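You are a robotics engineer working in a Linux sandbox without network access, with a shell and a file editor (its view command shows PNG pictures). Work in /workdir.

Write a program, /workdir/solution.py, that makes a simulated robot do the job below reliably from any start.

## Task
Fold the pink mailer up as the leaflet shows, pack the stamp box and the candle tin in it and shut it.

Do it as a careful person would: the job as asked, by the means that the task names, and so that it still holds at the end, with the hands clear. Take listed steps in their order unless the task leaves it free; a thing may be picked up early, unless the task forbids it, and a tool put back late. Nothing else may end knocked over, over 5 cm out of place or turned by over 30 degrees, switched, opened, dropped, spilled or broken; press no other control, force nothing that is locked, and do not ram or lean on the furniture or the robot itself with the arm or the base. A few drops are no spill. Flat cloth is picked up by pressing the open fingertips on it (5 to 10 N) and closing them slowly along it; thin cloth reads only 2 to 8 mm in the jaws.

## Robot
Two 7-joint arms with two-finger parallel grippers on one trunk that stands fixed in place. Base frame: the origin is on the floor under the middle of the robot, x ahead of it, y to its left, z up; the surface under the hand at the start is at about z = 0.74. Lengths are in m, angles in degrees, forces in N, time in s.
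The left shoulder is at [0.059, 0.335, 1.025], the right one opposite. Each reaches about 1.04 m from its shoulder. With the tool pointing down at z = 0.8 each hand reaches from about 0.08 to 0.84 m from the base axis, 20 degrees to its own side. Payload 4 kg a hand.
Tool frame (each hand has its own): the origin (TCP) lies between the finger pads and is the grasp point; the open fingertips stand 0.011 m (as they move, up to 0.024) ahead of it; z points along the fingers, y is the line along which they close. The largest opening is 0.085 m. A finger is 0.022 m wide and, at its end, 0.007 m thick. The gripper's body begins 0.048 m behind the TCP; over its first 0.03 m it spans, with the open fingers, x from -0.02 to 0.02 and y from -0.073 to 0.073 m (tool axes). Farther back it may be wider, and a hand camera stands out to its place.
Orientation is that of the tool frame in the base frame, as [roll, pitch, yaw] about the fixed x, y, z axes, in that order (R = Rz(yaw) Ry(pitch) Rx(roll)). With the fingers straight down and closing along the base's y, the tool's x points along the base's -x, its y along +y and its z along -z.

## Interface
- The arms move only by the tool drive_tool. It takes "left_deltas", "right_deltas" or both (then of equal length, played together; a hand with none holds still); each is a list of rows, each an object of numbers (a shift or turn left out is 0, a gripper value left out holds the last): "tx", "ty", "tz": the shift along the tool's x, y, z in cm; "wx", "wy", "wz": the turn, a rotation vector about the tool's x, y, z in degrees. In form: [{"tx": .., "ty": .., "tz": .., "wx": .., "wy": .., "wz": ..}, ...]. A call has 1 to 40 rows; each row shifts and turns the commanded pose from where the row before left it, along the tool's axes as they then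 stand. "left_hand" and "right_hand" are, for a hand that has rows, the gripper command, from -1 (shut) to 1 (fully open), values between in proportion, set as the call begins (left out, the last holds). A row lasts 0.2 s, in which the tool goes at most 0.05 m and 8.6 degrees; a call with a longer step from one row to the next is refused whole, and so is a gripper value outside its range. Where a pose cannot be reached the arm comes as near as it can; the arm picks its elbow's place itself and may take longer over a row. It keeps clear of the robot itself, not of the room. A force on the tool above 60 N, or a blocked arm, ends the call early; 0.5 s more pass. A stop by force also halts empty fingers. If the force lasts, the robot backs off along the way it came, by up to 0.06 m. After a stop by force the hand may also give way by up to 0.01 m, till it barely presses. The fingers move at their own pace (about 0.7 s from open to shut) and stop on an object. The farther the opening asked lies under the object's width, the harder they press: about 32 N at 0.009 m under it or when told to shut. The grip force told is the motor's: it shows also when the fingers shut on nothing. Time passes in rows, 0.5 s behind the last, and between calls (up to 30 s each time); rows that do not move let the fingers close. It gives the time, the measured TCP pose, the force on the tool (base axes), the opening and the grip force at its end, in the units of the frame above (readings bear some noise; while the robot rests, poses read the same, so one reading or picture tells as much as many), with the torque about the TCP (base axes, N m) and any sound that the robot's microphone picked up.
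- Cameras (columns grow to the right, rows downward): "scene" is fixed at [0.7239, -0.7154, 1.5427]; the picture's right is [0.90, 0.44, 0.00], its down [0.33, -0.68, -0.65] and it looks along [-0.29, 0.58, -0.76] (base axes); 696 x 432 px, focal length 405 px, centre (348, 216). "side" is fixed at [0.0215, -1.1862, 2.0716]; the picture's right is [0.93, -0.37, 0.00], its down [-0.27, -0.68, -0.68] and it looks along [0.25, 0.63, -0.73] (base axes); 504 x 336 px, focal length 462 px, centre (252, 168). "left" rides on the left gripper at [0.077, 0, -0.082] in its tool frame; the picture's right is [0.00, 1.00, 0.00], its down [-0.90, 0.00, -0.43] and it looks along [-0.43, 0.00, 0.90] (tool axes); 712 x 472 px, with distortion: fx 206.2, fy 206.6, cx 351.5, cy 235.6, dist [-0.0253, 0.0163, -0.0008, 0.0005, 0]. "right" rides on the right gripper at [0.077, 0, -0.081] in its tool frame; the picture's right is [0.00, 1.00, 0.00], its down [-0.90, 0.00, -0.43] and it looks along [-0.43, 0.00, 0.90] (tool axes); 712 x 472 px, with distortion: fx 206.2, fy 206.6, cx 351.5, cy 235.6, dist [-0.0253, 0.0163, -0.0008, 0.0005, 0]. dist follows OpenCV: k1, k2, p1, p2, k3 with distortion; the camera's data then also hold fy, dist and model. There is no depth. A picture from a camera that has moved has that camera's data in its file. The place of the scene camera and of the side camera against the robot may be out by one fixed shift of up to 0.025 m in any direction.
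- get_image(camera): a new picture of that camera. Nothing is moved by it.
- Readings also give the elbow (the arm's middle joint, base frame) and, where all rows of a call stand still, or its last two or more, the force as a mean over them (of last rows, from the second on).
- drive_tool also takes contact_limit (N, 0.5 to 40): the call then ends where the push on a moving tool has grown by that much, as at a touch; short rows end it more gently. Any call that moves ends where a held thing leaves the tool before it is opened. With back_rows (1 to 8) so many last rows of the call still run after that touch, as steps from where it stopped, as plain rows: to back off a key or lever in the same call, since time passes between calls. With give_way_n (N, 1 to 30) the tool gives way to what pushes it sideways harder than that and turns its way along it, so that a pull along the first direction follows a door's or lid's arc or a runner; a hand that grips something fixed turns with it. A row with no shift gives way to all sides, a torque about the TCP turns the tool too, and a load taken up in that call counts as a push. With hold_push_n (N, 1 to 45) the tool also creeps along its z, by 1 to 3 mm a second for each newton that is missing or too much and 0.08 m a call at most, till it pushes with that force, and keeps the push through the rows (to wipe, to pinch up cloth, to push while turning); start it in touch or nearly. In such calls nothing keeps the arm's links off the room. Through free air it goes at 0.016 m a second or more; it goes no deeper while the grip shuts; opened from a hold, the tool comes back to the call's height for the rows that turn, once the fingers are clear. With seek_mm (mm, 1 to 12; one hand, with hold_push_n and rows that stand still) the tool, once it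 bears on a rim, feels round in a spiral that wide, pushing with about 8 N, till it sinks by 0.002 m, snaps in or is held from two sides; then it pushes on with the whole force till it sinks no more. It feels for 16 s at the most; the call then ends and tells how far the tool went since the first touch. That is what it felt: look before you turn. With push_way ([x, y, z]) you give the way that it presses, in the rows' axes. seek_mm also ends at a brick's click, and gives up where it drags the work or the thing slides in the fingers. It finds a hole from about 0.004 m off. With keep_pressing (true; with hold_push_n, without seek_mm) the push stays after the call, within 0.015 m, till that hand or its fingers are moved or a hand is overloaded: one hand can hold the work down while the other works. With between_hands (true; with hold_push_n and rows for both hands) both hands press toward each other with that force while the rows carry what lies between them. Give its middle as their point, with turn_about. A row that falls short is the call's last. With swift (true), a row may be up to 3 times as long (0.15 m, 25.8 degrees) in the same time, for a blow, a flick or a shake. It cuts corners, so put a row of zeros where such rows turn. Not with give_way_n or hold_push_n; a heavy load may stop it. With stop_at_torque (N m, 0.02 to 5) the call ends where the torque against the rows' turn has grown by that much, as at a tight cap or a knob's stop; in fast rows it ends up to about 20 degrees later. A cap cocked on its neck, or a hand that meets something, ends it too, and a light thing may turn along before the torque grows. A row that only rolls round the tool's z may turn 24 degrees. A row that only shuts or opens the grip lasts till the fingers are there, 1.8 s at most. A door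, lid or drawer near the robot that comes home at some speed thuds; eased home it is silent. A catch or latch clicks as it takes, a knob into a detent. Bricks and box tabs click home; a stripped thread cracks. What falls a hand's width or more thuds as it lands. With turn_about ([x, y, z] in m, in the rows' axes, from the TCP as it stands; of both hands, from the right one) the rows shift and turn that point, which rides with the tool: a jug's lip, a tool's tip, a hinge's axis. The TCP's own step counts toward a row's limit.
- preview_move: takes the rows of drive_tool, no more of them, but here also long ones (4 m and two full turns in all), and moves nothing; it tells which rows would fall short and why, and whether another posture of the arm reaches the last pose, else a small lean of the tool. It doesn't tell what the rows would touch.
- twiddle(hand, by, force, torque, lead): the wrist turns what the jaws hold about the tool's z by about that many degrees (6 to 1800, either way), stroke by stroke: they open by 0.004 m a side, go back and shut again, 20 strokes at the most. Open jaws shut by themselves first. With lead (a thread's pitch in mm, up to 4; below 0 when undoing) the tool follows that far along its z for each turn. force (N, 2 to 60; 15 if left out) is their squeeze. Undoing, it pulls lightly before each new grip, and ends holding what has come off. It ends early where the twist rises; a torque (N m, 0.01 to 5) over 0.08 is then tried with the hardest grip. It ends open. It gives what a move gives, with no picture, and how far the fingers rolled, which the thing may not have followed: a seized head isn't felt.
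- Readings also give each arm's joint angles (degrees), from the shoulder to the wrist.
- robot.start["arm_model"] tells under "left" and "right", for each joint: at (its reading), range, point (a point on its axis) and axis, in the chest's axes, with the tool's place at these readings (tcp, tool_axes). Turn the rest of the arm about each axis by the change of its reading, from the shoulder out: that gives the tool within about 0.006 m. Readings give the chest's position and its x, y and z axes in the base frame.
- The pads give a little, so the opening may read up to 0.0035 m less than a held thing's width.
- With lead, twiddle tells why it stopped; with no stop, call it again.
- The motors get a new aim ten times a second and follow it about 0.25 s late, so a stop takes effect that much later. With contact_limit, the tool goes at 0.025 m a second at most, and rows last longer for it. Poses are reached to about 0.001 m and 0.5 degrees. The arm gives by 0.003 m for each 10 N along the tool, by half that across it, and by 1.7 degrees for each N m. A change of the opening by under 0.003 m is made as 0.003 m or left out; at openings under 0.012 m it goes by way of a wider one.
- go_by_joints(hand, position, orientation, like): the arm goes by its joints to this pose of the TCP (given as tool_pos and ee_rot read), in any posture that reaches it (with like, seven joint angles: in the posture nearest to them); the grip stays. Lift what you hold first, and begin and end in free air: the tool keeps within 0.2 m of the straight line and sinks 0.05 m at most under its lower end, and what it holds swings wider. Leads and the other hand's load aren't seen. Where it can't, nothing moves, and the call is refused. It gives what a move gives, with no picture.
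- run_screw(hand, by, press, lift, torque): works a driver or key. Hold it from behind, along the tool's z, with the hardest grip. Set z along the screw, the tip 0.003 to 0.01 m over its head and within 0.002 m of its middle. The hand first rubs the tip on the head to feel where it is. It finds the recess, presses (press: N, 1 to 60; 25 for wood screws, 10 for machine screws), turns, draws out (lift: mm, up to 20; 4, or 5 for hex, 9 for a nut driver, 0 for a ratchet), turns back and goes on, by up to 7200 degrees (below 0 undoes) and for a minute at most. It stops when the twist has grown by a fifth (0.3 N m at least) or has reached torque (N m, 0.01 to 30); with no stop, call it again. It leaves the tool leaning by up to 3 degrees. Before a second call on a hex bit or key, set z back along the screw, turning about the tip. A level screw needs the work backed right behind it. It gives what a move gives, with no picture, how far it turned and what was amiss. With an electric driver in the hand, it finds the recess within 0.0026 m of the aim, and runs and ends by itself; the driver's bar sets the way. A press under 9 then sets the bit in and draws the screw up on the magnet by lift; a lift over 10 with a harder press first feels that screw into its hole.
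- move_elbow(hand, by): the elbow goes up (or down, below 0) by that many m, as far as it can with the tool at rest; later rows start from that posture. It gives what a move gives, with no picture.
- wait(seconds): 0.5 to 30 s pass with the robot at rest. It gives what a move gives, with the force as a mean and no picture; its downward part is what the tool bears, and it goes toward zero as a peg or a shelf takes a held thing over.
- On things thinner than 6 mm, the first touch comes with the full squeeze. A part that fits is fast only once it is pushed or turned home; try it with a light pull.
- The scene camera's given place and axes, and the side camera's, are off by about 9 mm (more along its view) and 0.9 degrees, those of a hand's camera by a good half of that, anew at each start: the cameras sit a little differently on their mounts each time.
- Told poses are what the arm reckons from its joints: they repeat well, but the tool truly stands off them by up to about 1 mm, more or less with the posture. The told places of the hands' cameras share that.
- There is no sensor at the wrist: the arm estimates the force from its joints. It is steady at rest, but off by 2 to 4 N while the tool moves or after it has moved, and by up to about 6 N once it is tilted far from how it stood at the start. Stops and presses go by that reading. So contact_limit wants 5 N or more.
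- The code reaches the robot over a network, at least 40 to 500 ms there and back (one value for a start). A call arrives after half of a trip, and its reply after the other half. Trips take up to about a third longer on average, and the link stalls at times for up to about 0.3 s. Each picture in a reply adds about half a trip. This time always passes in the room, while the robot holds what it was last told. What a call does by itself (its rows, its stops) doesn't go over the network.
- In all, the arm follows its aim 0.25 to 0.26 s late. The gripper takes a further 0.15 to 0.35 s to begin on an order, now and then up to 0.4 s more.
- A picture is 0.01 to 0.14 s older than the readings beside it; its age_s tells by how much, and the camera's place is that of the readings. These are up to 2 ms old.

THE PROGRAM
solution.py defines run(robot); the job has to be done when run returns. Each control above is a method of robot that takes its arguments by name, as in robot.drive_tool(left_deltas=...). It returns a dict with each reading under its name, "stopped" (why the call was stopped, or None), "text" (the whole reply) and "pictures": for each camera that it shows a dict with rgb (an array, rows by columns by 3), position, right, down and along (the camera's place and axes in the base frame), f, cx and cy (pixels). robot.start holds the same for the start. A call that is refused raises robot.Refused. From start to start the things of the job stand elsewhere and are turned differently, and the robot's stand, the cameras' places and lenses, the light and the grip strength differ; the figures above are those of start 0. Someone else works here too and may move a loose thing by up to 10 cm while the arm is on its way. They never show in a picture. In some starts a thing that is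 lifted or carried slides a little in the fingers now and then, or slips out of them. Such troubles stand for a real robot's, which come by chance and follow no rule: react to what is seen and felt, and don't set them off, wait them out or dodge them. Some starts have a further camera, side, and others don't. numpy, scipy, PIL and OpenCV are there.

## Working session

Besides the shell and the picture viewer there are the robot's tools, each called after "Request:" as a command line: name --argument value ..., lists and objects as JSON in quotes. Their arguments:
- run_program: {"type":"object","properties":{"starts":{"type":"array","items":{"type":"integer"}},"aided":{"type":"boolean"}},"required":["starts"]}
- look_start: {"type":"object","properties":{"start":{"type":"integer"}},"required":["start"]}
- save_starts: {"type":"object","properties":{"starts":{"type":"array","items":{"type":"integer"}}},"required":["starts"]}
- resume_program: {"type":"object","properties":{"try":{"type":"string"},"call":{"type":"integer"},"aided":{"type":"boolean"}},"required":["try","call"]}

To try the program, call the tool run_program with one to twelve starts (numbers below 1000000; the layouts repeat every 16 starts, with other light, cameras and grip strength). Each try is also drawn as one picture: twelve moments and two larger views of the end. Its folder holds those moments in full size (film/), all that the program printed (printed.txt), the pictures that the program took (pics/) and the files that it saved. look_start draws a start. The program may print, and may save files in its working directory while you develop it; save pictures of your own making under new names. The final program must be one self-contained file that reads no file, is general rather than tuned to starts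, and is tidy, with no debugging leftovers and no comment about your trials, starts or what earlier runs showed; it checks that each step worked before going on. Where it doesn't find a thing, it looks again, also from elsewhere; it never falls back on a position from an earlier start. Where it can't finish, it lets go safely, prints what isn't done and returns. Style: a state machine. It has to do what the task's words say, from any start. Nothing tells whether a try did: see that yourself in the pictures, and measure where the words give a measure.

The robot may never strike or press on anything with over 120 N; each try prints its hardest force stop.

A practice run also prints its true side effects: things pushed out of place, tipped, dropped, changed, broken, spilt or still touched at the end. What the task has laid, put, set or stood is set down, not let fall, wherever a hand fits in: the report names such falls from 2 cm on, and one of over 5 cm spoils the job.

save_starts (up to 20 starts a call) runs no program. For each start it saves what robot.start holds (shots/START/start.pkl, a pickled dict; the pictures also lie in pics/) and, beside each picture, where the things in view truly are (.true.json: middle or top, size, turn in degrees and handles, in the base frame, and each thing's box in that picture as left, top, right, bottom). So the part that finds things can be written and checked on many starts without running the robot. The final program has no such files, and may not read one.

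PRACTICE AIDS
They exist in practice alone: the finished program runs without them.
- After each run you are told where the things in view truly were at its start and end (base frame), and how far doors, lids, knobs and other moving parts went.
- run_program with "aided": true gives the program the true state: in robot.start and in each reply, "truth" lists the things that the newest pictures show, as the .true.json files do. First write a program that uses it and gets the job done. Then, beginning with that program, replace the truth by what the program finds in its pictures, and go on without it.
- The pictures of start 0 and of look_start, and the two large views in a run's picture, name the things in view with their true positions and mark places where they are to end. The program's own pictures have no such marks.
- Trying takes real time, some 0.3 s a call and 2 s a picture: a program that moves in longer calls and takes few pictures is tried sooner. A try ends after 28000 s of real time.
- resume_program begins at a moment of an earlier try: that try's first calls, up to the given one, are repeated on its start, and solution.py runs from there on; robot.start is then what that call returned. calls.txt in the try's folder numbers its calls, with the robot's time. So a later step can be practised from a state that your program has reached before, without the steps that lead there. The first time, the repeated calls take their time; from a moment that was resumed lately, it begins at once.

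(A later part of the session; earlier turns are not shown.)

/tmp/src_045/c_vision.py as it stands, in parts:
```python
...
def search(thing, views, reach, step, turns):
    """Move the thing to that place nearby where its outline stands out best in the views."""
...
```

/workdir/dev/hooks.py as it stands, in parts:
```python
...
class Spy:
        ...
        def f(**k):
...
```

```bash
cd /workdir; dev/t 045 108 364 384 260; echo; dev/t 045 108 474 484 260; echo; for s in 109 110 111 112 113 116 120 122; do grep -A8 "STATE 10 " runs/045_start$s/log.txt | grep -B1 "STATE 11" | head -1 | cut -c1-120; done; for s in 0 2 3 5 6 7 8 9 10 11; do grep -A8 "STATE 10 " runs/044_start$s/log.txt | grep -B1 "STATE 11" | head -1 | cut -c1-120; done
```

```text
[364] pic left
[365] 728s hold l:[149 0 54] F[2 1 2] w66.4 j[0 39 -8 109 -37 35 -65] | F=44 B=82 lbe=-13 li=34 ri=33 | [-2 0] 0 
[366] 730s hold>touch_down l:[148 -1 16] F[0 1 4] w66.4 j[-1 44 -10 110 -39 30 -61] | F=44 B=82 lbe=-13 li=34 ri=33 | [-2 0] 0 
[367] 731s hold l:[150 0 14] F[1 0 2] w66.4 j[-1 44 -10 110 -39 30 -61] | F=44 B=82 lbe=-13 li=34 ri=33 | [-2 0] 0 
[368] 733s hold>touch_down l:[150 0 8] F[1 0 4] w66.4 j[-1 45 -10 110 -39 29 -60] | F=44 B=82 lbe=-13 li=34 ri=33 | [-2 0] 0 stopped in row 6 (left hand): (contact)
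[369] 736s hold l:[148 1 6] F[1 -2 28] w68.4 g10 j[-2 45 -10 110 -40 28 -60] | F=44 B=82 lbe=-13 li=34 ri=33 | [-2 0] 0 
[370] 738s look r:[151 -30 200] F[4 0 0] w0.0 j[6 19 -4 104 -22 56 -88] | F=44 B=82 lbe=-13 li=34 ri=33 | [-2 0] 0 
[371] pic right
[372] 740s home r:[250 -39 250] F[1 0 0] w0.0 j[12 14 1 97 -1 70 -101] | F=44 B=82 lbe=-13 li=34 ri=33 | [-2 1] 0 
[373] 755s overfold_front_wall>home>jump r:[250 -39 250] F[1 -1 -2] w0.0 j[-25 20 -49 96 16 72 152] | F=43 B=82 lbe=-13 li=34 ri=33 | [-3 1] 0 
[374] 758s overfold_front_wall r:[-30 -121 103] F[3 0 3] w0.0 j[24 40 -40 96 30 56 105] | F=43 B=82 lbe=-13 li=34 | [-9 0] 0 
[375] 759s overfold_front_wall r:[-30 -117 33] F[1 0 0] w0.0 j[27 46 -35 99 35 46 101] | F=43 B=82 lbe=-13 rt=2 li=34 | [-9 0] 0 
[376] 763s overfold_front_wall r:[-32 -15 29] F[1 -5 10] w0.0 j[22 53 -36 83 35 55 113] | F=138 B=82 lfe=-4 rfe=-3 lbe=-13 rbe=-13 li=34 | [-13 19] 6 
[377] 772s overfold_front_wall>wait l:[149 3 -16] F[0 2 13] w70.7 g3 j[-2 48 -12 110 -41 25 -58] r:[-32 -15 28] F[1 -3 8] w0.0 j[22 53 -36 84 35 54 113] | F=141 B=82 lfe=-9 rfe=-9 lbe=-13 rbe=-13 li=34 | [-13 19] 6 
[378] 774s overfold_front_wall r:[-30 -81 50] F[2 2 1] w0.0 j[25 46 -36 94 33 51 106] | F=83 B=82 lbe=-13 li=34 | [-13 19] 6 
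[379] 775s overfold_front_wall r:[-30 -90 110] F[1 2 -1] w0.0 j[23 41 -39 91 29 58 108] | F=83 B=82 lbe=-13 li=34 | [-13 19] 6 
[380] 776s rise r:[-30 -89 200] F[0 0 -1] w0.0 j[21 35 -43 83 24 71 113] | F=83 B=82 lbe=-13 li=34 | [-13 19] 6 
[381] 779s home r:[250 -39 251] F[-1 1 -2] w0.0 j[-24 20 -48 95 15 72 153] | F=83 B=82 lbe=-13 rbe=-13 li=34 | [-13 19] 6 
[382] 780s has_folded>look>home>jump r:[250 -40 249] F[-1 -1 1] w0.0 j[-24 20 -48 96 15 72 153] | F=83 B=82 lbe=-13 rbe=-13 li=34 | [-13 19] 6 
[383] 781s look r:[170 -70 190] F[3 -1 -2] w0.0 j[-5 12 -41 118 25 44 129] | F=83 B=82 lbe=-13 li=34 ri=33 | [-13 19] 6 
[384] pic right

[474] pic right
[475] 1044s straighten_walls r:[35 -93 110] F[1 0 -1] w0.0 j[10 41 -49 97 36 58 115] | F=77 B=80 lfe=91 rfe=92 lbe=94 rbe=90 li=34 | [-1 2] -0 
[476] 1045s straighten_walls r:[35 -92 48] F[1 -1 2] w0.0 j[12 46 -44 100 41 51 112] | F=77 B=80 lfe=91 rfe=92 lbe=94 rbe=90 li=34 | [-1 2] -0 
[477] 1046s straighten_walls r:[36 -62 48] F[1 -2 -1] w0.0 j[11 48 -44 96 41 53 115] | F=90 B=80 lfe=91 rfe=92 lbe=94 rbe=90 li=34 | [-1 2] -0 
[478] 1049s straighten_walls>wait l:[151 0 6] F[-1 1 29] w67.7 g9 j[-6 44 -15 114 -41 22 -62] r:[35 -62 49] F[1 -2 -1] w0.0 j[11 48 -44 96 41 53 115] | F=90 B=80 lfe=91 rfe=92 lbe=94 rbe=90 li=34 | [-1 2] -0 
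[479] 1053s straighten_walls r:[35 119 193] F[1 0 0] w0.0 j[17 58 -45 40 37 91 142] | F=83 B=80 lfe=91 lbe=94 rbe=90 li=34 | [-1 2] -0 
[480] 1055s straighten_walls r:[36 52 192] F[0 1 -1] w0.0 j[12 50 -48 60 35 83 133] | F=83 B=93 Lid=2 lfe=91 lbe=94 rbe=90 li=34 | [-1 2] -0 
[481] 1057s straighten_walls>wait l:[151 0 6] F[0 0 30] w67.7 g10 j[-6 44 -15 114 -41 22 -62] r:[36 52 192] F[0 0 -2] w0.0 j[12 50 -48 60 35 83 133] | F=83 B=93 Lid=2 lfe=91 lbe=94 rbe=90 li=34 | [-1 2] -0 
[482] 1061s straighten_walls r:[180 0 251] F[1 1 -2] w0.0 j[-11 36 -55 77 29 81 144] | F=83 B=88 lfe=91 rfe=92 lbe=94 li=34 | [-1 2] -0 
[483] 1063s look r:[171 -70 190] F[0 1 -3] w0.0 j[-18 21 -59 113 36 48 127] | F=83 B=88 lfe=91 rfe=92 lbe=94 li=34 ri=33 | [-1 2] -0 
[484] pic right

   [381] look 1 (224, 232) at 490,-2,-90.0 err 1,-1,-0.0 F=86/88 B=82/82 lfe=-12/-13 rfe=-12/-13 lbe=-13/-14 rbe=-15 li=
   [382] look 1 (229, 243) at 491,-1,-90.3 err -0,0,-0.3 F=86/88 B=82/82 lfe=-12/-12 rfe=-12/-12 lbe=-14/-14 rbe=-16 li=
   [374] look 1 (218, 230) at 489,-1,-90.9 err -0,-0,0.1 F=87/88 B=82/82 lfe=-12/-13 rfe=-12/-13 lbe=-12/-12 rbe=-13 li=
   [366] look 1 (212, 220) at 490,-2,-90.8 err -0,-1,0.2 F=87/89 B=83/83 lfe=-16/-17 rfe=-16/-17 lbe=-13/-13 rbe=-16 li=
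   [377] look 1 (209, 218) at 490,-1,-90.5 err 1,0,0.5 F=87/88 B=81/81 lfe=-14/-14 rfe=-14/-14 lbe=-14/-14 rbe=-17 li=34
   [353] look 1 (216, 226) at 488,-2,-90.4 err -2,-1,-0.4 F=87/88 B=82/82 lfe=-12/-13 rfe=-12/-13 lbe=-16/-16 rbe=-18 li
   [519] look 1 (218, 226) at 493,1,-89.2 err 1,1,-0.2 F=86/88 B=82/82 lfe=-12/-12 rfe=-11/-12 lbe=-13/-14 rbe=-15 li=33
   [359] look 1 (215, 225) at 483,-1,-91.3 err 0,0,-0.3 F=86/88 B=80/80 lfe=-12/-12 rfe=-12/-12 lbe=-14/-15 rbe=-16 li=3
   [343] look 1 (227, 237) at 490,0,-90.9 err 1,1,0.1 F=87/88 B=81/82 lfe=-14/-14 rfe=-13/-14 lbe=-12/-12 rbe=-13 li=33/
   [324] look 1 (213, 221) at 488,1,-90.1 err 1,2,-0.1 F=87/88 B=82/82 lfe=-14/-15 rfe=-14/-15 lbe=-16/-16 rbe=-18 li=32
   [446] look 1 (243, 253) at 492,-1,-89.9 err 0,-0,0.1 F=87/89 B=83/83 lfe=-15/-16 rfe=-15/-16 lbe=-13/-14 rbe=-15 li=3
   [382] look 1 (206, 212) at 489,-2,-90.7 err 0,-1,0.3 F=87/89 B=83/83 lfe=-15/-16 rfe=-15/-16 lbe=-12/-13 rbe=-14 li=3
   [348] look 1 (227, 238) at 492,-1,-89.9 err 0,-0,0.1 F=86/88 B=82/82 lfe=-12/-12 rfe=-12/-12 lbe=-12/-12 rbe=-12 li=3
   [407] look 1 (212, 221) at 487,-1,-90.8 err 1,1,0.2 F=87/88 B=81/81 lfe=-15/-15 rfe=-15/-15 lbe=-12/-13 rbe=-14 li=35
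   [387] look 1 (219, 233) at 492,-0,-89.6 err -0,1,0.4 F=86/88 B=83/83 lfe=-12/-12 rfe=-12/-12 lbe=-13/-14 rbe=-15 li=3
   [369] look 1 (219, 229) at 491,-0,-89.9 err 1,1,0.1 F=87/88 B=82/83 lfe=-13/-13 rfe=-13/-13 lbe=-13/-13 rbe=-14 li=33
```

```bash
cd /workdir; diff <(cat /tmp/src_045/d_job.py) src/d_job.py; for d in runs/044_* runs/045_*; do echo -n "$(basename $d): "; grep -E "(overfold_[a-z_]*|fold_ear|raise_[a-z_]*|straighten_walls)>wait" $d/trace.txt | sed 's/\[ */[/g; s/  */ /g' | grep -oE "[lr]:\[1[45][0-9] -?[0-9]+ -?[0-9]+\] F\[[-0-9 ]*\] w[0-9.]+( g[0-9]+)?" | sed -E 's/[lr]:\[([0-9]+) (-?[0-9]+) (-?[0-9]+)\] F\[[-0-9]+ [-0-9]+ ([-0-9]+)\] w([0-9]+)\.[0-9]( g)?([0-9]*)/z\3F\4w\5/' | tr '\n' ' '; echo; done
```

```text
044_start0: 
044_start10: 
044_start11: z4F30w72 z4F30w72 z5F30w72 z6F30w72 z6F30w72 z6F29w71 z6F29w71 z6F29w71 z6F29w71 z6F29w71 
044_start2: z6F29w69 z6F29w69 z6F28w68 z5F30w69 z5F30w69 z6F29w69 z6F29w69 z6F29w69 z6F29w69 z6F29w69 
044_start3: z7F30w68 z7F30w68 z8F29w67 z7F29w68 z7F29w68 z7F30w68 z7F30w68 z7F30w68 z7F30w68 z7F31w68 
044_start5: z7F31w68 z8F29w68 z8F30w68 z7F30w68 z7F30w68 z7F31w68 z7F31w68 z7F30w68 z7F30w68 z7F30w68 
044_start6: z7F30w69 z7F30w69 z7F30w70 z7F31w69 z7F30w69 z7F30w69 z7F30w69 z7F30w69 z7F30w69 z7F30w69 
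044_start7: z5F30w72 z5F30w72 z5F29w72 z6F30w71 z6F30w71 z5F30w72 z5F30w72 z5F30w72 z5F30w72 z5F29w72 
044_start8: z7F29w69 z7F29w69 z7F29w69 z7F30w68 z7F30w68 z7F30w69 z7F30w69 z7F30w69 z7F30w69 z7F30w69 
044_start9: z7F31w68 z7F30w68 z8F29w68 z8F30w67 z8F30w67 z8F30w68 z7F30w68 z7F30w68 z7F30w68 z7F31w68 
045_start108: z6F30w67 z6F30w67 z-16F13w70 z6F30w68 z6F30w68 z6F30w67 z6F30w67 z6F29w67 z6F30w67 z6F31w67 z6F31w67 z6F31w67 z6F31w67 
045_start109: z7F31w70 z7F31w70 z7F30w69 z7F30w70 z7F30w70 z7F30w70 z7F29w69 z7F30w69 z7F29w70 z7F30w70 z7F30w70 
045_start110: z7F30w69 z7F30w69 z6F29w70 z6F30w70 z6F30w70 z6F30w70 z6F30w70 z6F30w70 z6F30w70 z6F30w70 
045_start111: z6F29w69 z6F29w69 z6F30w69 z6F29w69 z6F29w69 z6F30w68 z6F30w69 z6F30w69 z6F30w69 z6F30w69 
045_start112: z7F30w68 z7F29w68 z7F30w68 z7F31w69 z7F31w69 z7F29w69 z7F29w69 z7F29w69 z7F30w69 z7F29w69 
045_start113: z7F30w68 z7F30w68 z7F29w68 z7F30w68 z7F30w68 z7F29w68 z7F28w68 z8F31w68 z8F31w68 z8F30w68 
045_start116: z7F30w68 z7F30w68 z7F30w68 z7F31w68 z7F31w68 z7F29w68 z7F29w68 z7F29w68 z7F29w68 z7F29w68 
045_start120: z7F30w68 z7F30w68 z7F29w68 z7F30w68 z7F30w68 z7F29w68 z7F28w68 z7F28w68 z7F28w68 z6F30w68 
045_start122: z6F30w70 z6F30w70 z6F30w69 z6F30w70 z6F30w70 z6F31w69 z6F31w69 z6F31w69 z6F31w69 z6F31w69 
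```

```bash
cd /workdir; sed -n '/STATE 7 /,/STATE 8 /p' runs/045_start120/log.txt | cut -c1-160; dev/t 045 120 225 290 150 | sed 's/ j\[[^]]*\]//'
```

```text
[208] 370s STATE 7 lift the flap
   [212] look 2 (485, 509) at 421,-1,-90.1 err 1,1,-0.1 F=44/44 li=34/35 ri=32/34
   [228] look 2 (453, 479) at 358,-41,-90.8 err 1,0,0.2 F=42/43 li=33/34 ri=32/34
   [237] look 1 (199, 217) at 358,-41,-90.9 err 1,-0,0.1 F=43/43 li=31 ri=31/34
   [282] TROUBLE the fingers keep slipping off the edge
   [297] look 2 (469, 490) at 355,-39,-90.9 err 1,-0,0.1 F=43/43 T=21 li=33/34 ri=32/34
   [305] look 6 (1376, 1454) at 355,-39,-90.9 err 1,-0,0.1 F=43/43 T=20 li=34/34 ri=31/34
   NOT REACHED
[305] 500s STATE 7 lift the flap
   [314] look 1 (186, 194) at 355,-39,-91.0 err 1,-0,-0.0 F=43/43 T=22/21 li=31 ri=30/34
   [355] TROUBLE the fingers keep slipping off the edge
   [370] look 2 (471, 493) at 355,-37,-90.7 err 1,-1,0.3 F=43/43 T=25 li=33/34 ri=31/34
   [378] look 6 (1382, 1453) at 355,-36,-90.7 err 1,-0,0.3 F=43/43 T=24 li=34/34 ri=31/34
   NOT REACHED
[378] 606s STATE 7 lift the flap
   [387] look 1 (185, 200) at 355,-36,-90.8 err 1,-0,0.2 F=43/43 T=25/25 li=33 ri=29/34
   [427] TROUBLE the fingers keep slipping off the edge
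   [442] look 2 (465, 489) at 354,-34,-90.4 err 1,0,0.6 F=43/43 T=25 li=33/34 ri=32/34
[442] 707s STATE 8 raise the back wall
[225] 392s home l:[250 -39 250] F[-1 1 -1] w0.0 | F=43 li=34 ri=34 | [40 -64] -1 
[226] 393s bring_to>look>home>jump l:[250 -40 250] F[-2 0 0] w0.0 | F=43 li=34 ri=34 | [40 -64] -1 
[227] 394s look l:[150 -29 200] F[0 1 2] w0.0 | F=43 li=34 ri=34 | [40 -64] -1 
[228] pic left
[229] 397s hold l:[-1 135 57] F[-1 -1 1] w0.0 | F=43 ri=34 | [0 -1] -0 
[230] 399s hold>touch_down l:[-1 135 18] F[-2 0 1] w0.0 | F=43 | [0 -1] -0 
[231] 400s hold l:[1 135 17] F[-2 0 1] w0.0 | F=43 | [0 -1] -0 
[232] 402s hold>touch_down l:[0 135 9] F[-1 0 2] w0.0 | F=43 | [0 -1] -0 stopped in row 7 (left hand): (contact)
[233] 403s hold l:[0 135 8] F[7 -10 38] w0.0 | F=43 | [0 -1] -0 
[234] 405s hold>yield_to l:[0 135 8] F[0 -6 39] w0.0 | F=43 | [0 -1] -0 
[235] 406s hold>yield_to l:[0 135 8] F[-1 -7 40] w0.0 | F=43 | [0 -1] -0 
[236] 408s look r:[150 -30 201] F[1 -1 -1] w0.0 | F=43 ri=34 | [0 -1] -0 
[237] pic right
[238] 409s home r:[250 -39 251] F[0 -1 0] w0.0 | F=43 | [0 -1] -0 
[239] 415s lift_flap>lift_edge>home>jump r:[250 -40 250] F[0 0 -1] w0.0 | F=43 | [0 -1] -0 
[240] 418s lift_edge r:[10 291 81] F[-1 0 0] w0.0 | F=43 | [0 -1] -0 
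[241] 419s lift_edge r:[10 289 6] F[-1 0 1] w0.0 | F=43 | [0 -1] -0 
[242] 421s lift_edge>touch_down r:[10 289 1] F[1 -1 1] w0.0 | F=43 | [0 -1] -0 stopped in row 7 (right hand): (contact)
[243] 422s lift_flap>lift_edge r:[10 282 1] F[-1 4 -1] w0.0 | F=43 | [0 -1] -0 
[244] 423s lift_edge r:[11 281 5] F[-4 16 -1] w0.0 | F=43 T=3 | [0 -1] -0 
[245] 425s lift_flap>lift_edge r:[10 266 22] F[0 -1 1] w0.0 | F=43 T=4 | [0 -1] -0 
[246] 426s lift_flap>lift_edge r:[11 296 34] F[1 -1 1] w0.0 | F=43 T=4 | [0 -1] -0 
[247] 427s lift_edge r:[10 294 22] F[1 0 0] w0.0 | F=43 T=4 | [0 -1] -0 
[248] 428s lift_edge r:[10 290 7] F[0 -1 -1] w0.0 | F=43 T=4 | [0 -1] -0 
[249] 429s lift_edge>touch_down r:[9 290 1] F[1 -1 2] w0.0 | F=43 T=4 | [0 -1] -0 stopped in row 6 (right hand): (contact)
[250] 430s lift_flap>lift_edge r:[11 282 1] F[0 3 -1] w0.0 | F=43 T=5 | [0 -1] -0 
[251] 432s lift_edge r:[11 281 5] F[-1 16 0] w0.0 | F=43 T=8 | [0 -1] -0 
[252] 433s lift_flap>lift_edge r:[11 274 27] F[-1 13 3] w0.0 | F=43 T=32 | [0 -1] -0 
[253] 434s lift_flap>lift_edge r:[10 286 30] F[1 0 1] w0.0 | F=43 T=11 | [0 -1] -0 
[254] 435s lift_edge r:[9 294 21] F[1 1 -1] w0.0 | F=43 T=11 | [0 -1] -0 
[255] 436s lift_edge r:[10 289 6] F[0 -1 -2] w0.0 | F=43 T=11 | [0 -1] -0 
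[256] 438s lift_edge>touch_down r:[10 289 1] F[1 -1 2] w0.0 | F=43 T=11 | [0 -1] -0 stopped in row 6 (right hand): (contact)
[257] 439s lift_flap>lift_edge r:[10 281 2] F[0 2 1] w0.0 | F=43 T=11 | [0 -1] -0 
[258] 440s lift_edge r:[10 280 6] F[-2 15 2] w0.0 | F=43 T=16 | [0 -1] -0 
[259] 442s lift_flap>lift_edge r:[10 270 26] F[-2 11 5] w0.0 | F=43 T=39 | [0 -1] -0 
[260] 443s lift_flap>lift_edge r:[10 289 30] F[1 -1 0] w0.0 | F=43 T=15 | [0 -1] -0 
[261] 444s lift_edge r:[10 293 20] F[0 -2 1] w0.0 | F=43 T=15 | [0 -1] -0 
[262] 444s lift_edge r:[10 290 7] F[1 0 1] w0.0 | F=43 T=15 | [0 -1] -0 
[263] 446s lift_edge>touch_down r:[10 289 1] F[1 0 2] w0.0 | F=43 T=15 | [0 -1] -0 stopped in row 6 (right hand): (contact)
[264] 447s lift_flap>lift_edge r:[10 281 1] F[-1 1 1] w0.0 | F=43 T=15 | [0 -1] -0 
[265] 448s lift_edge r:[10 279 7] F[-2 14 3] w0.0 | F=43 T=21 | [0 -1] -0 
[266] 450s lift_flap>lift_edge r:[10 268 25] F[0 10 4] w0.0 | F=43 T=42 | [0 -1] -0 
[267] 451s lift_flap>lift_edge r:[9 289 30] F[1 -1 0] w0.0 | F=43 T=17 | [0 -1] -0 
[268] 452s lift_edge r:[10 294 20] F[0 -1 0] w0.0 | F=43 T=17 | [0 -1] -0 
[269] 453s lift_edge r:[11 290 8] F[1 0 -1] w0.0 | F=43 T=17 | [0 -1] -0 
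[270] 454s lift_edge>touch_down r:[10 289 1] F[1 1 2] w0.0 | F=43 T=17 | [0 -1] -0 stopped in row 5 (right hand): (contact)
[271] 455s lift_flap>lift_edge r:[10 280 1] F[1 1 1] w0.0 | F=43 T=17 | [0 -1] -0 
[272] 456s lift_edge r:[10 278 7] F[-1 13 3] w0.0 | F=43 T=23 | [0 -1] -0 
[273] 458s lift_flap>lift_edge r:[10 266 25] F[-1 9 5] w0.0 | F=43 T=46 | [0 -1] -0 
[274] 459s lift_flap>lift_edge r:[10 289 31] F[1 -1 0] w0.0 | F=43 T=19 | [0 -1] -0 
[275] 460s lift_edge r:[10 294 21] F[1 -1 1] w0.0 | F=43 T=19 | [0 -1] -0 
[276] 461s lift_edge r:[10 290 7] F[1 0 1] w0.0 | F=43 T=19 | [0 -1] -0 
[277] 462s lift_edge>touch_down r:[10 290 1] F[1 -2 3] w0.0 | F=43 T=19 | [0 -1] -0 stopped in row 6 (right hand): (contact)
[278] 464s lift_flap>lift_edge r:[11 280 1] F[1 1 2] w0.0 | F=43 T=19 | [0 -1] -0 
[279] 465s lift_edge r:[10 277 7] F[-1 13 4] w0.0 | F=43 T=25 | [0 -1] -0 
[280] 466s lift_flap>lift_edge r:[11 264 25] F[-1 8 4] w0.0 | F=43 T=48 | [0 -1] -0 
[281] 467s lift_flap>lift_edge r:[9 290 30] F[0 -1 -1] w0.0 | F=43 T=21 | [0 -1] -0 
[282] 468s lift_edge r:[11 296 21] F[0 -1 1] w0.0 | F=43 T=21 | [0 -1] -0 
[283] 470s let_go r:[9 292 111] F[0 0 0] w0.0 | F=43 T=21 | [0 -1] -0 
[284] 471s relax>yield_to l:[3 134 8] F[-6 3 10] w0.0 | F=43 T=21 | [-2 -2] -0 
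[285] 472s relax>yield_to l:[3 134 8] F[-3 2 6] w0.0 | F=43 T=21 | [-2 -3] -0 
[286] 474s relax>yield_to l:[2 132 9] F[-2 1 2] w0.0 | F=43 T=21 | [-2 -4] -0 
[287] 475s let_go l:[31 114 89] F[-2 1 0] w0.0 | F=43 T=21 li=34 | [-2 -4] -0 
[288] 476s rise r:[10 293 200] F[0 0 0] w0.0 | F=43 T=21 li=34 | [-2 -4] -0 
[289] 479s home r:[251 -39 251] F[1 0 0] w0.0 | F=43 T=21 li=34 | [-2 -4] -0 
[290] 485s has_folded>look>home>jump r:[249 -40 250] F[0 -1 1] w0.0 | F=43 T=21 li=34 | [-2 -4] -0 
```

```bash
cd /workdir; cat > /tmp/lifts.py <<'E'
import re,glob
rows=[]
for d in sorted(glob.glob('runs/045_*')):
    L=[re.sub(r' +',' ',re.sub(r'\[ +','[',l)) for l in open(d+'/trace.txt')]
    for i,l in enumerate(L):
        if 'lift_edge>touch_down' in l and i+3<len(L):
            kind='flap' if 'lift_flap' in L[i+1] else 'front' if 'lift_front' in L[i+1] else 'inner'
            ax,sg={'flap':(1,1),'front':(1,-1),'inner':(0,1)}[kind]
            def P(l):
                m=re.search(r'([lr]):\[([-0-9 ]+)\] F\[([-0-9 ]+)\]',l); t=list(map(int,m[2].split())); f=list(map(int,m[3].split()))
                key={'flap':'T','front':'F','inner':m[1]+'i'}[kind]; a=re.search(r'[ |]'+key+r'=(-?\d+)',l)
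                return t[ax]*sg,f[ax]*sg,f[2],t[2],int(a[1]) if a else 0
            a,b=P(L[i+2]),P(L[i+3])
            rows.append((d[-3:],kind,a[4],a[1],b[0]-a[0],b[1],b[2],b[4]))
for k in('front','inner','flap'):
    print(k,' | '.join(f"{r[2]}>{r[7]} d{r[4]} F{r[5]}" for r in sorted(rows,key=lambda r:r[7]) if r[1]==k))
E
python3 /tmp/lifts.py
```

```text
front 0>23 d-5 F16 | 0>23 d-4 F17 | 0>24 d-5 F17 | 0>24 d-6 F18 | 0>24 d-5 F17 | 0>24 d-7 F16 | 0>24 d-5 F16 | 0>24 d-6 F17 | 0>25 d-5 F15 | 5>29 d-7 F14 | 5>30 d-8 F12 | 6>30 d-7 F14 | 6>30 d-8 F12 | 6>31 d-9 F14 | 6>31 d-8 F13 | 6>31 d-8 F13 | 6>32 d-8 F13 | 6>32 d-9 F13
inner 0>12 d-6 F12 | 0>12 d-5 F12 | 0>12 d-5 F11 | 0>12 d-5 F11 | 0>12 d-5 F12 | 0>12 d-5 F13 | 0>12 d-5 F13 | 0>12 d-5 F10 | 0>12 d-5 F13 | 0>12 d-5 F13 | 0>12 d-5 F10 | 0>12 d-5 F13 | 0>13 d-6 F11 | 0>13 d-6 F10 | 0>13 d-5 F13 | 0>13 d-5 F12 | 0>13 d-6 F12 | 0>13 d-6 F12 | 0>13 d-6 F12 | 0>13 d-5 F10 | 0>13 d-5 F11 | 0>13 d-6 F11 | 0>13 d-6 F13 | 0>13 d-5 F11 | 0>13 d-6 F12 | 0>13 d-6 F12 | 0>13 d-6 F12 | 0>13 d-5 F12 | 0>13 d-6 F11 | 0>13 d-5 F10 | 0>13 d-6 F13 | 0>13 d-6 F11 | 0>13 d-6 F12 | 0>13 d-5 F13 | 0>13 d-6 F12 | 0>13 d-5 F10
flap 3>2 d-15 F-1 | 2>4 d-16 F2 | 3>4 d-15 F-1 | 29>23 d13 F-1 | 30>23 d11 F-1 | 4>25 d-6 F15 | 4>25 d-6 F14 | 32>25 d13 F-1 | 32>25 d13 F-1 | 31>25 d13 F0 | 32>25 d13 F-1 | 32>25 d14 F0 | 31>25 d13 F-1 | 30>25 d11 F-1 | 31>25 d15 F-1 | 4>26 d-6 F14 | 3>26 d-5 F15 | 4>26 d-6 F15 | 2>26 d-6 F14 | 6>28 d-6 F13 | 8>30 d-7 F15 | 8>32 d-7 F13 | 11>33 d-7 F12 | 12>33 d-7 F13 | 13>34 d-8 F12 | 11>34 d-8 F13 | 11>34 d-9 F13 | 12>35 d-8 F12 | 13>36 d-9 F13 | 15>38 d-10 F11 | 16>39 d-10 F11 | 21>42 d-11 F10 | 23>46 d-12 F9 | 25>48 d-13 F8 | 27>51 d-15 F8 | 29>56 d-18 F5
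```

```bash
cd /workdir; for s in 111 112 109; do echo == $s; grep -n "roll_side_wall" runs/045_start$s/trace.txt | sed 's/\[ */[/g; s/  */ /g; s/ j\[[^]]*\]//; s/^[0-9]*://; s/F=.. B=.. //; s/l.e=.. //g; s/r.e=.. //g' | grep -B3 -A3 "click" | cut -c1-250; done
```

```text
== 111
[504] 1127s roll_side_wall r:[90 25 23] F[10 -11 44] w9.6 | B=88 ro=90 rt=73 li=34 ri=107 | [0 1] 0 
[505] 1130s roll_side_wall r:[90 25 23] F[10 -12 43] w9.6 | B=88 ro=90 rt=76 li=34 ri=105 | [0 1] 0 
[506] 1134s roll_side_wall r:[90 25 22] F[10 -12 44] w9.6 | B=88 ro=90 rt=80 li=34 ri=101 | [0 2] 0 
[507] 1137s roll_side_wall r:[90 26 22] F[10 -12 43] w9.6 | B=88 ro=90 rt=81 li=34 ri=99 | [0 2] 0 ['heard: click']
[508] 1139s roll_side_wall r:[90 26 22] F[10 -10 45] w9.6 | B=88 ro=90 rt=83 li=34 ri=98 | [0 2] 0 
[509] 1140s roll_side_wall r:[87 24 13] F[2 -2 2] w16.0 | B=88 ro=90 rt=93 li=34 ri=87 | [0 2] 0 stopped in row 1 (right hand): the force on the tool passed its limit at 60 N (the readings are from after the stop); the commanded pose is now the measu
[546] 1219s roll_side_wall l:[217 24 97] F[0 -1 -2] w46.0 | ro=90 rt=95 li=28 ri=86 | [-1 0] -0 
--
[558] 1252s roll_side_wall l:[90 25 23] F[9 -13 43] w9.2 | F=89 lo=90 ro=90 lt=73 rt=95 li=107 ri=86 | [0 0] -0 
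[559] 1255s roll_side_wall l:[90 25 23] F[10 -13 45] w9.6 | F=89 lo=90 ro=90 lt=76 rt=95 li=105 ri=86 | [0 0] -0 
[560] 1258s roll_side_wall l:[90 26 22] F[8 -11 43] w9.6 | F=89 lo=90 ro=90 lt=80 rt=95 li=101 ri=86 | [0 0] -0 
[561] 1261s roll_side_wall l:[90 26 21] F[8 -10 43] w9.6 | F=89 lo=90 ro=90 lt=82 rt=95 li=99 ri=86 | [0 0] -0 ['heard: click']
[562] 1263s roll_side_wall l:[90 26 21] F[9 -11 44] w9.6 | F=89 lo=90 ro=90 lt=83 rt=95 li=97 ri=86 | [0 0] -0 
[563] 1265s roll_side_wall l:[87 23 13] F[0 -1 2] w13.2 | F=89 lo=90 ro=90 lt=93 rt=95 li=87 ri=86 | [1 0] -0 stopped in row 1 (left hand): the force on the tool passed its limit at 71 N (the readings are from after the stop); the commanded pose is n
== 112
[490] 960s roll_side_wall r:[90 25 24] F[5 -15 46] w9.4 | B=88 ro=90 rt=67 li=35 ri=113 | [0 1] -0 
[491] 963s roll_side_wall r:[90 25 23] F[5 -15 46] w9.4 | B=88 ro=90 rt=72 li=35 ri=108 | [0 1] -0 
[492] 966s roll_side_wall r:[90 25 22] F[5 -14 43] w9.7 | B=88 ro=90 rt=75 li=35 ri=105 | [0 1] -0 
[493] 969s roll_side_wall r:[90 25 22] F[5 -13 45] w9.7 | B=88 ro=90 rt=80 li=35 ri=100 | [0 1] -0 ['heard: click']
[494] 970s roll_side_wall r:[90 25 22] F[5 -13 43] w9.7 | B=88 ro=90 rt=81 li=35 ri=99 | [0 2] -0 
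[495] 974s roll_side_wall r:[87 22 12] F[3 -10 40] w16.0 | B=88 ro=90 rt=94 li=35 ri=86 | [0 2] -0 
[535] 1049s roll_side_wall l:[218 24 97] F[1 1 -2] w46.0 | ro=90 rt=95 li=27 ri=86 | [-1 -1] -0 
--
[543] 1068s roll_side_wall l:[90 25 24] F[8 -14 46] w9.4 | F=90 lo=90 ro=90 lt=66 rt=95 li=114 ri=86 | [-1 -2] -0 
[544] 1071s roll_side_wall l:[90 25 23] F[8 -14 46] w9.4 | F=90 lo=90 ro=90 lt=71 rt=95 li=109 ri=86 | [-1 -1] -0 
[545] 1074s roll_side_wall l:[90 25 23] F[7 -12 44] w9.7 | F=90 lo=90 ro=90 lt=76 rt=95 li=104 ri=86 | [0 -1] -0 
[546] 1077s roll_side_wall l:[90 25 22] F[7 -12 44] w9.7 | F=90 lo=90 ro=90 lt=81 rt=95 li=100 ri=86 | [0 -1] -0 ['heard: click']
[547] 1078s roll_side_wall l:[90 25 21] F[7 -12 44] w9.7 | F=90 lo=90 ro=90 lt=83 rt=95 li=97 ri=86 | [0 -1] -0 
[548] 1079s roll_side_wall l:[88 24 15] F[2 -1 2] w13.3 | F=90 lo=90 ro=90 lt=92 rt=95 li=87 ri=86 | [0 -1] -0 stopped in row 1 (left hand): the force on the tool passed its limit at 66 N (the readings are from after the stop); the commanded pose is 
== 109
[515] 1111s roll_side_wall r:[83 23 28] F[-3 0 0] w23.6 g5 | B=89 ro=90 rt=26 li=34 ri=134 | [-1 -1] -1 
[516] 1113s roll_side_wall r:[90 23 25] F[-1 0 2] w9.3 | B=89 ro=90 rt=57 li=34 ri=123 | [-1 -1] -1 
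[517] 1116s roll_side_wall r:[90 26 17] F[7 -9 44] w9.3 | B=89 ro=90 rt=67 li=34 ri=113 | [-1 -1] -1 
[518] 1120s roll_side_wall r:[90 26 14] F[7 -5 47] w9.3 | B=89 ro=90 rt=87 li=34 ri=93 | [-1 0] -0 ['heard: click']
[519] 1122s roll_side_wall r:[90 25 13] F[6 -8 38] w9.3 | B=89 ro=90 rt=91 li=34 ri=89 | [-1 0] -0 
[520] 1126s roll_side_wall r:[88 25 12] F[4 -5 41] w16.4 | B=89 ro=90 rt=94 li=34 ri=86 | [-1 0] -0 
[559] 1205s roll_side_wall l:[218 25 97] F[-1 -2 -3] w45.9 | ro=90 rt=93 li=27 ri=88 | [-1 0] -0 
--
[563] 1214s roll_side_wall l:[79 23 28] F[1 0 -2] w31.9 | B=89 lo=90 ro=90 lt=12 rt=93 li=139 ri=88 | [-1 0] -0 
[564] 1216s roll_side_wall l:[84 23 27] F[-3 -2 -3] w23.9 g4 | B=89 lo=90 ro=90 lt=26 rt=93 li=134 ri=88 | [-1 0] 1 
[565] 1218s roll_side_wall l:[91 24 25] F[1 -2 -3] w9.3 | lo=90 ro=90 lt=57 rt=93 li=123 ri=88 | [-1 0] -0 
[566] 1221s roll_side_wall l:[91 26 15] F[9 -13 43] w9.6 | lo=90 ro=90 lt=86 rt=93 li=95 ri=88 | [-1 0] -0 ['heard: click']
[567] 1223s roll_side_wall l:[91 26 14] F[10 -13 44] w9.6 | lo=90 ro=90 lt=92 rt=93 li=89 ri=88 | [-1 0] -0 
[568] 1227s roll_side_wall l:[88 24 12] F[6 -10 41] w16.4 | lo=90 ro=90 lt=94 rt=93 li=86 ri=88 | [-1 0] -0 
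```

```bash
cd /workdir; dev/s 045 | cut -c1-220; dev/t 045 109 414 428 170 | sed 's/|.*//'; grep -n -i "no way" runs/045_start109/*.txt | cut -c1-400
```

```text
== 045_start108: table 252.0 736.0 740.1865814883005 at 508,8,-149.2 err 0,-1,-0.2
[474] 1040s 15 straighten the walls
[488] 3 (614, 635) at 502,10,-83.7 err -1,-1,0.3 F=83/83 B=88/88 lfe=93/91 rfe=92/92 lbe=94/94 rbe=89 li=37/34 ri=30
NOT REACHED
[488] 1069s 15 straighten the walls
[502] 3 (615, 640) at 502,10,-83.7 err -1,-1,0.3 F=83/83 B=88/88 lfe=93/91 rfe=92/92 lbe=95/94 rbe=89 li=37/34 ri=31
NOT REACHED
[502] 1101s 15 straighten the walls
[516] 3 (608, 634) at 502,10,-83.7 err -1,-1,0.3 F=83/83 B=88/88 lfe=93/91 rfe=92/92 lbe=94/94 rbe=89 li=37/34 ri=31
NOT REACHED
GAVE UP
== 045_start109: table 304.0 732.0 738.1816500967947 at 468,-53,-42.7 err 0,-1,0.3
[411] 821s 12 fold the left front ear
[422] TROUBLE2 go_by_joints was refused: it found no way there; nothing moved
[663] 1433s 25 fold the left wing
[695] 1 (43, 43) FAILED at 488,-8,-89.8 err 1,-1,-0.8 F=87/90 B=89/90 T=59/60 lfe=90 rfe=90/90 lbe=90 rbe=90/90 lo=90 ro=90/90 lt=90 rt=90/91 li=90/88 ri=90/89 lw=92/93 rw=92/94
ALL DONE 1623.0 at 487,-7,-89.5 err 1,-1,0.5 F=88 B=89 Lid=133 T=92 lfe=90/89 rfe=90/90 lbe=90/90 rbe=90/90 lo=90/90 ro=90/90 lt=90/92 rt=90/90 li=90/88 ri=90/90 lw=129/93! rw=93/94
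== 045_start110: table 252.0 740.0 738.9028021972584 at 470,-12,-0.3 err -0,-1,-0.3
ALL DONE 1584.7 at 486,-7,-90.9 err -0,-0,0.1 F=89 B=90 Lid=132 T=92 lfe=90/89 rfe=90/90 lbe=90/90 rbe=90/90 lo=90/90 ro=90/90 lt=90/92 rt=90/90 li=90/87 ri=90/89 lw=139/92! rw=91/92
== 045_start111: table 300.0 800.0 739.7690889406504 at 576,-45,24.7 err -0,-0,-0.3
[490] 1086s 17 roll the right side wall
[509] TROUBLE stopped in row 1 (right hand): the force on the tool passed its limit at 60 N (the readings are from after the stop); the commanded pose is now the measured one
[545] 1215s 19 roll the left side wall
[563] TROUBLE stopped in row 1 (left hand): the force on the tool passed its limit at 71 N (the readings are from after the stop); the commanded pose is now the measured one
ALL DONE 1660.8 at 487,0,-91.1 err 0,0,-0.1 F=88 B=89 Lid=132 T=92 lfe=90/89 rfe=90/90 lbe=90/90 rbe=90/90 lo=90/90 ro=90/90 lt=90/94 rt=90/94 li=90/86 ri=90/86 lw=93/93 rw=93/94
== 045_start112: table 352.0 792.0 738.3207212336845 at 541,-42,-126.0 err -0,-1,-0.
[534] 1046s 19 roll the left side wall
[548] TROUBLE stopped in row 1 (left hand): the force on the tool passed its limit at 66 N (the readings are from after the stop); the commanded pose is now the measured one
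ALL DONE 1434.3 at 488,-8,-90.5 err -0,-1,0.5 F=88 B=90 Lid=132 T=92 lfe=90/89 rfe=90/89 lbe=90/90 rbe=90/90 lo=90/90 ro=90/90 lt=90/94 rt=90/94 li=90/86 ri=90/86 lw=92/93 rw=91/92
== 045_start113: table 252.0 704.0 738.7169601630602 at 435,-5,-168.0 err -0,-0,-0.0
ALL DONE 1479.7 at 488,-7,-89.8 err 0,0,0.2 F=89 B=90 Lid=128 T=92 lfe=90/89 rfe=90/89 lbe=90/90 rbe=90/90 lo=90/90 ro=90/90 lt=90/92 rt=90/91 li=90/87 ri=90/88 lw=90/92 rw=90/92
== 045_start116: table 248.0 700.0 738.9789313910638 at 441,-53,-134.4 err -2,-1,-0.
ALL DONE 1442.1 at 488,-9,-90.5 err -1,0,-0.5 F=89 B=90 Lid=128 T=92 lfe=90/89 rfe=90/90 lbe=90/90 rbe=90/90 lo=90/90 ro=90/90 lt=90/93 rt=90/91 li=90/86 ri=90/88 lw=93/94 rw=92/92
== 045_start120: table 300.0 716.0 739.1496428863641 at 418,-86,-106.3 err 1,-0,-0.3
[208] 370s 7 lift the flap
[282] TROUBLE the fingers keep slipping off the edge
[305] 6 (1376, 1454) at 355,-39,-90.9 err 1,-0,0.1 F=43/43 T=20 li=34/34 ri=31/34
NOT REACHED
[305] 500s 7 lift the flap
[355] TROUBLE the fingers keep slipping off the edge
[378] 6 (1382, 1453) at 355,-36,-90.7 err 1,-0,0.3 F=43/43 T=24 li=34/34 ri=31/34
NOT REACHED
[378] 606s 7 lift the flap
[427] TROUBLE the fingers keep slipping off the edge
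ALL DONE 1650.5 at 490,-3,-88.6 err 1,1,0.4 F=89 B=89 Lid=129/91! T=92 lfe=90/89 rfe=90/89 lbe=90/90 rbe=90/90 lo=90/90 ro=90/90 lt=90/93 rt=90/92 li=90/86 ri=90/87 lw=91/92 rw=92/94
== 045_start122: table 200.0 676.0 739.5957567124133 at 397,57,-50.2 err -0,-0,-0.2
[662] 1334s 26 shut the lid
[683] 1 (50, 50) FAILED at 481,-6,-91.5 err 0,-1,0.5 F=88/90 B=89/90 T=59/60 lfe=90 rfe=90/90 lbe=90 rbe=90/90 lo=90 ro=90/90 lt=90/92 rt=90/90 li=90 ri=90/89 lw=91/92 rw=92/92
ALL DONE 1428.8 at 482,-5,-91.8 err 1,-0,0.2 F=89 B=89 Lid=133 T=92 lfe=90/89 rfe=90/89 lbe=90/90 rbe=90/90 lo=90/90 ro=90/90 lt=90/92 rt=90/90 li=90/88 ri=90/89 lw=92/92 rw=91/92
[414] 840s fold_ear l:[107 -85 52] F[0 0 -2] w0.0 j[40 27 5 133 67 2 76] 
[415] 841s fold_ear l:[107 -84 12] F[1 0 -3] w0.0 j[56 36 27 134 57 -13 84] 
[416] 846s fold_ear l:[63 -28 12] F[2 0 0] w0.0 j[24 49 20 106 113 -54 46] 
[417] 854s fold_ear>wait l:[63 -28 12] F[2 0 0] w0.0 j[24 49 20 106 113 -54 46] r:[150 3 7] F[1 -1 30] w70.4 g12 j[-2 46 -11 109 -37 29 -62] 
[418] 856s fold_ear l:[103 -19 12] F[1 -1 -2] w0.0 j[22 43 18 124 86 -40 75] 
[419] 858s fold_ear l:[204 -28 143] F[1 -1 -2] w0.0 j[54 26 59 118 134 -48 31] 
[420] 859s rise l:[203 -28 200] F[0 0 -1] w0.0 j[61 20 65 112 144 -55 21] 
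[421] 860s home l:[250 -41 250] F[1 -1 -1] w0.0 j[60 23 69 98 158 -74 13] 
[423] 861s home l:[250 -40 249] F[0 -1 -1] w0.0 j[60 24 68 98 157 -74 13] 
[424] 875s fold_ear>home>jump l:[250 -41 250] F[1 0 -1] w0.0 j[-23 20 -47 95 16 71 153] 
[425] 878s fold_ear l:[107 -84 52] F[0 -1 -3] w0.0 j[37 27 1 132 65 4 79] 
[426] 879s fold_ear l:[108 -84 12] F[1 0 -3] w0.0 j[56 36 27 134 58 -13 84] 
[427] 884s fold_ear l:[63 -28 12] F[2 -1 -2] w0.0 j[25 48 20 106 113 -54 46] 
[428] 892s fold_ear>wait l:[63 -28 12] F[2 -1 -2] w0.0 j[25 48 20 107 113 -54 46] r:[150 3 7] F[1 -1 30] w70.4 g12 j[-2 46 -11 109 -37 28 -62] 
runs/045_start109/log.txt:46:   [422] TROUBLE2 go_by_joints was refused: it found no way there; nothing moved
```

```bash
cd /workdir; for d in runs/044_* runs/045_*; do echo -n "$(basename $d): "; grep " item " $d/log.txt | sed -E 's/.*item (FAILED )?(stamp|candle) (box|tin) ([-0-9]+,[-0-9]+).*/\1\3 \4/' | uniq | tr '\n' ';' | sed 's/box //g; s/tin /t/g'; echo; done | cut -c1-230; ls runs/045_start109
```

```text
044_start0: 538,-492;t422,249;t421,250;t420,250;t442,420;
044_start10: FAILED 500,0;
044_start11: 453,-333;t435,337;FAILED 453,-333;453,-333;453,-421;t435,338;t435,420;453,-422;454,-421;t436,420;t435,421;
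044_start2: 455,-329;t368,279;454,-329;456,-330;456,-419;t366,280;456,-419;457,-420;t367,421;
044_start3: 561,-286;t436,236;559,-287;506,-301;468,-312;467,-312;468,-420;t436,236;t437,421;467,-420;468,-420;t437,421;
044_start5: 441,-313;t586,301;FAILED 441,-313;441,-313;FAILED 442,-420;441,-421;t586,303;t587,420;FAILED 441,-421;441,-420;442,-421;t587,420;
044_start6: 475,-228;t484,268;475,-229;475,-228;476,-420;t484,269;t483,268;t485,421;475,-420;476,-419;t485,421;t484,421;
044_start7: 652,-240;t375,281;652,-240;653,-240;644,-421;t374,281;t373,281;t395,420;644,-421;645,-421;t394,421;t394,420;
044_start8: 545,-420;t481,219;t481,220;t482,419;545,-420;t482,419;
044_start9: 562,-268;t485,484;FAILED 562,-268;561,-268;562,-268;FAILED 563,-421;563,-420;FAILED 563,-420;563,-421;564,-421;t486,485;t478,456;t469,422;
045_start108: 368,-368;t456,297;368,-368;369,-366;500,-426;t455,299;t454,300;t501,425;
045_start109: 495,-314;t462,190;494,-314;495,-315;500,-426;t462,191;t461,191;t501,425;500,-425;500,-426;t501,426;t500,426;
045_start110: 434,-288;t383,421;433,-288;431,-289;501,-424;t382,422;t383,423;t499,424;501,-424;t499,424;
045_start111: 467,-395;t495,384;t495,386;t495,385;t500,426;467,-395;520,-366;522,-364;t500,426;
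045_start112: 539,-493;t422,250;t421,250;t422,250;t500,425;538,-493;538,-492;t500,425;t499,424;
045_start113: 440,-518;t352,171;t351,171;t350,172;t501,425;440,-518;440,-517;t501,425;t500,425;
045_start116: 531,-404;t364,223;t363,223;t500,426;530,-402;532,-403;t500,426;
045_start120: 545,-420;t481,219;t481,220;t501,425;545,-420;546,-420;t501,425;t500,425;
045_start122: 273,-226;t366,283;272,-225;273,-225;499,-428;t364,283;t365,284;t500,425;499,-428;500,-428;t500,425;
calls.txt
data.pkl
film
film.png
log.txt
pics
printed.txt
snaps.json
solution.py
trace.txt
```

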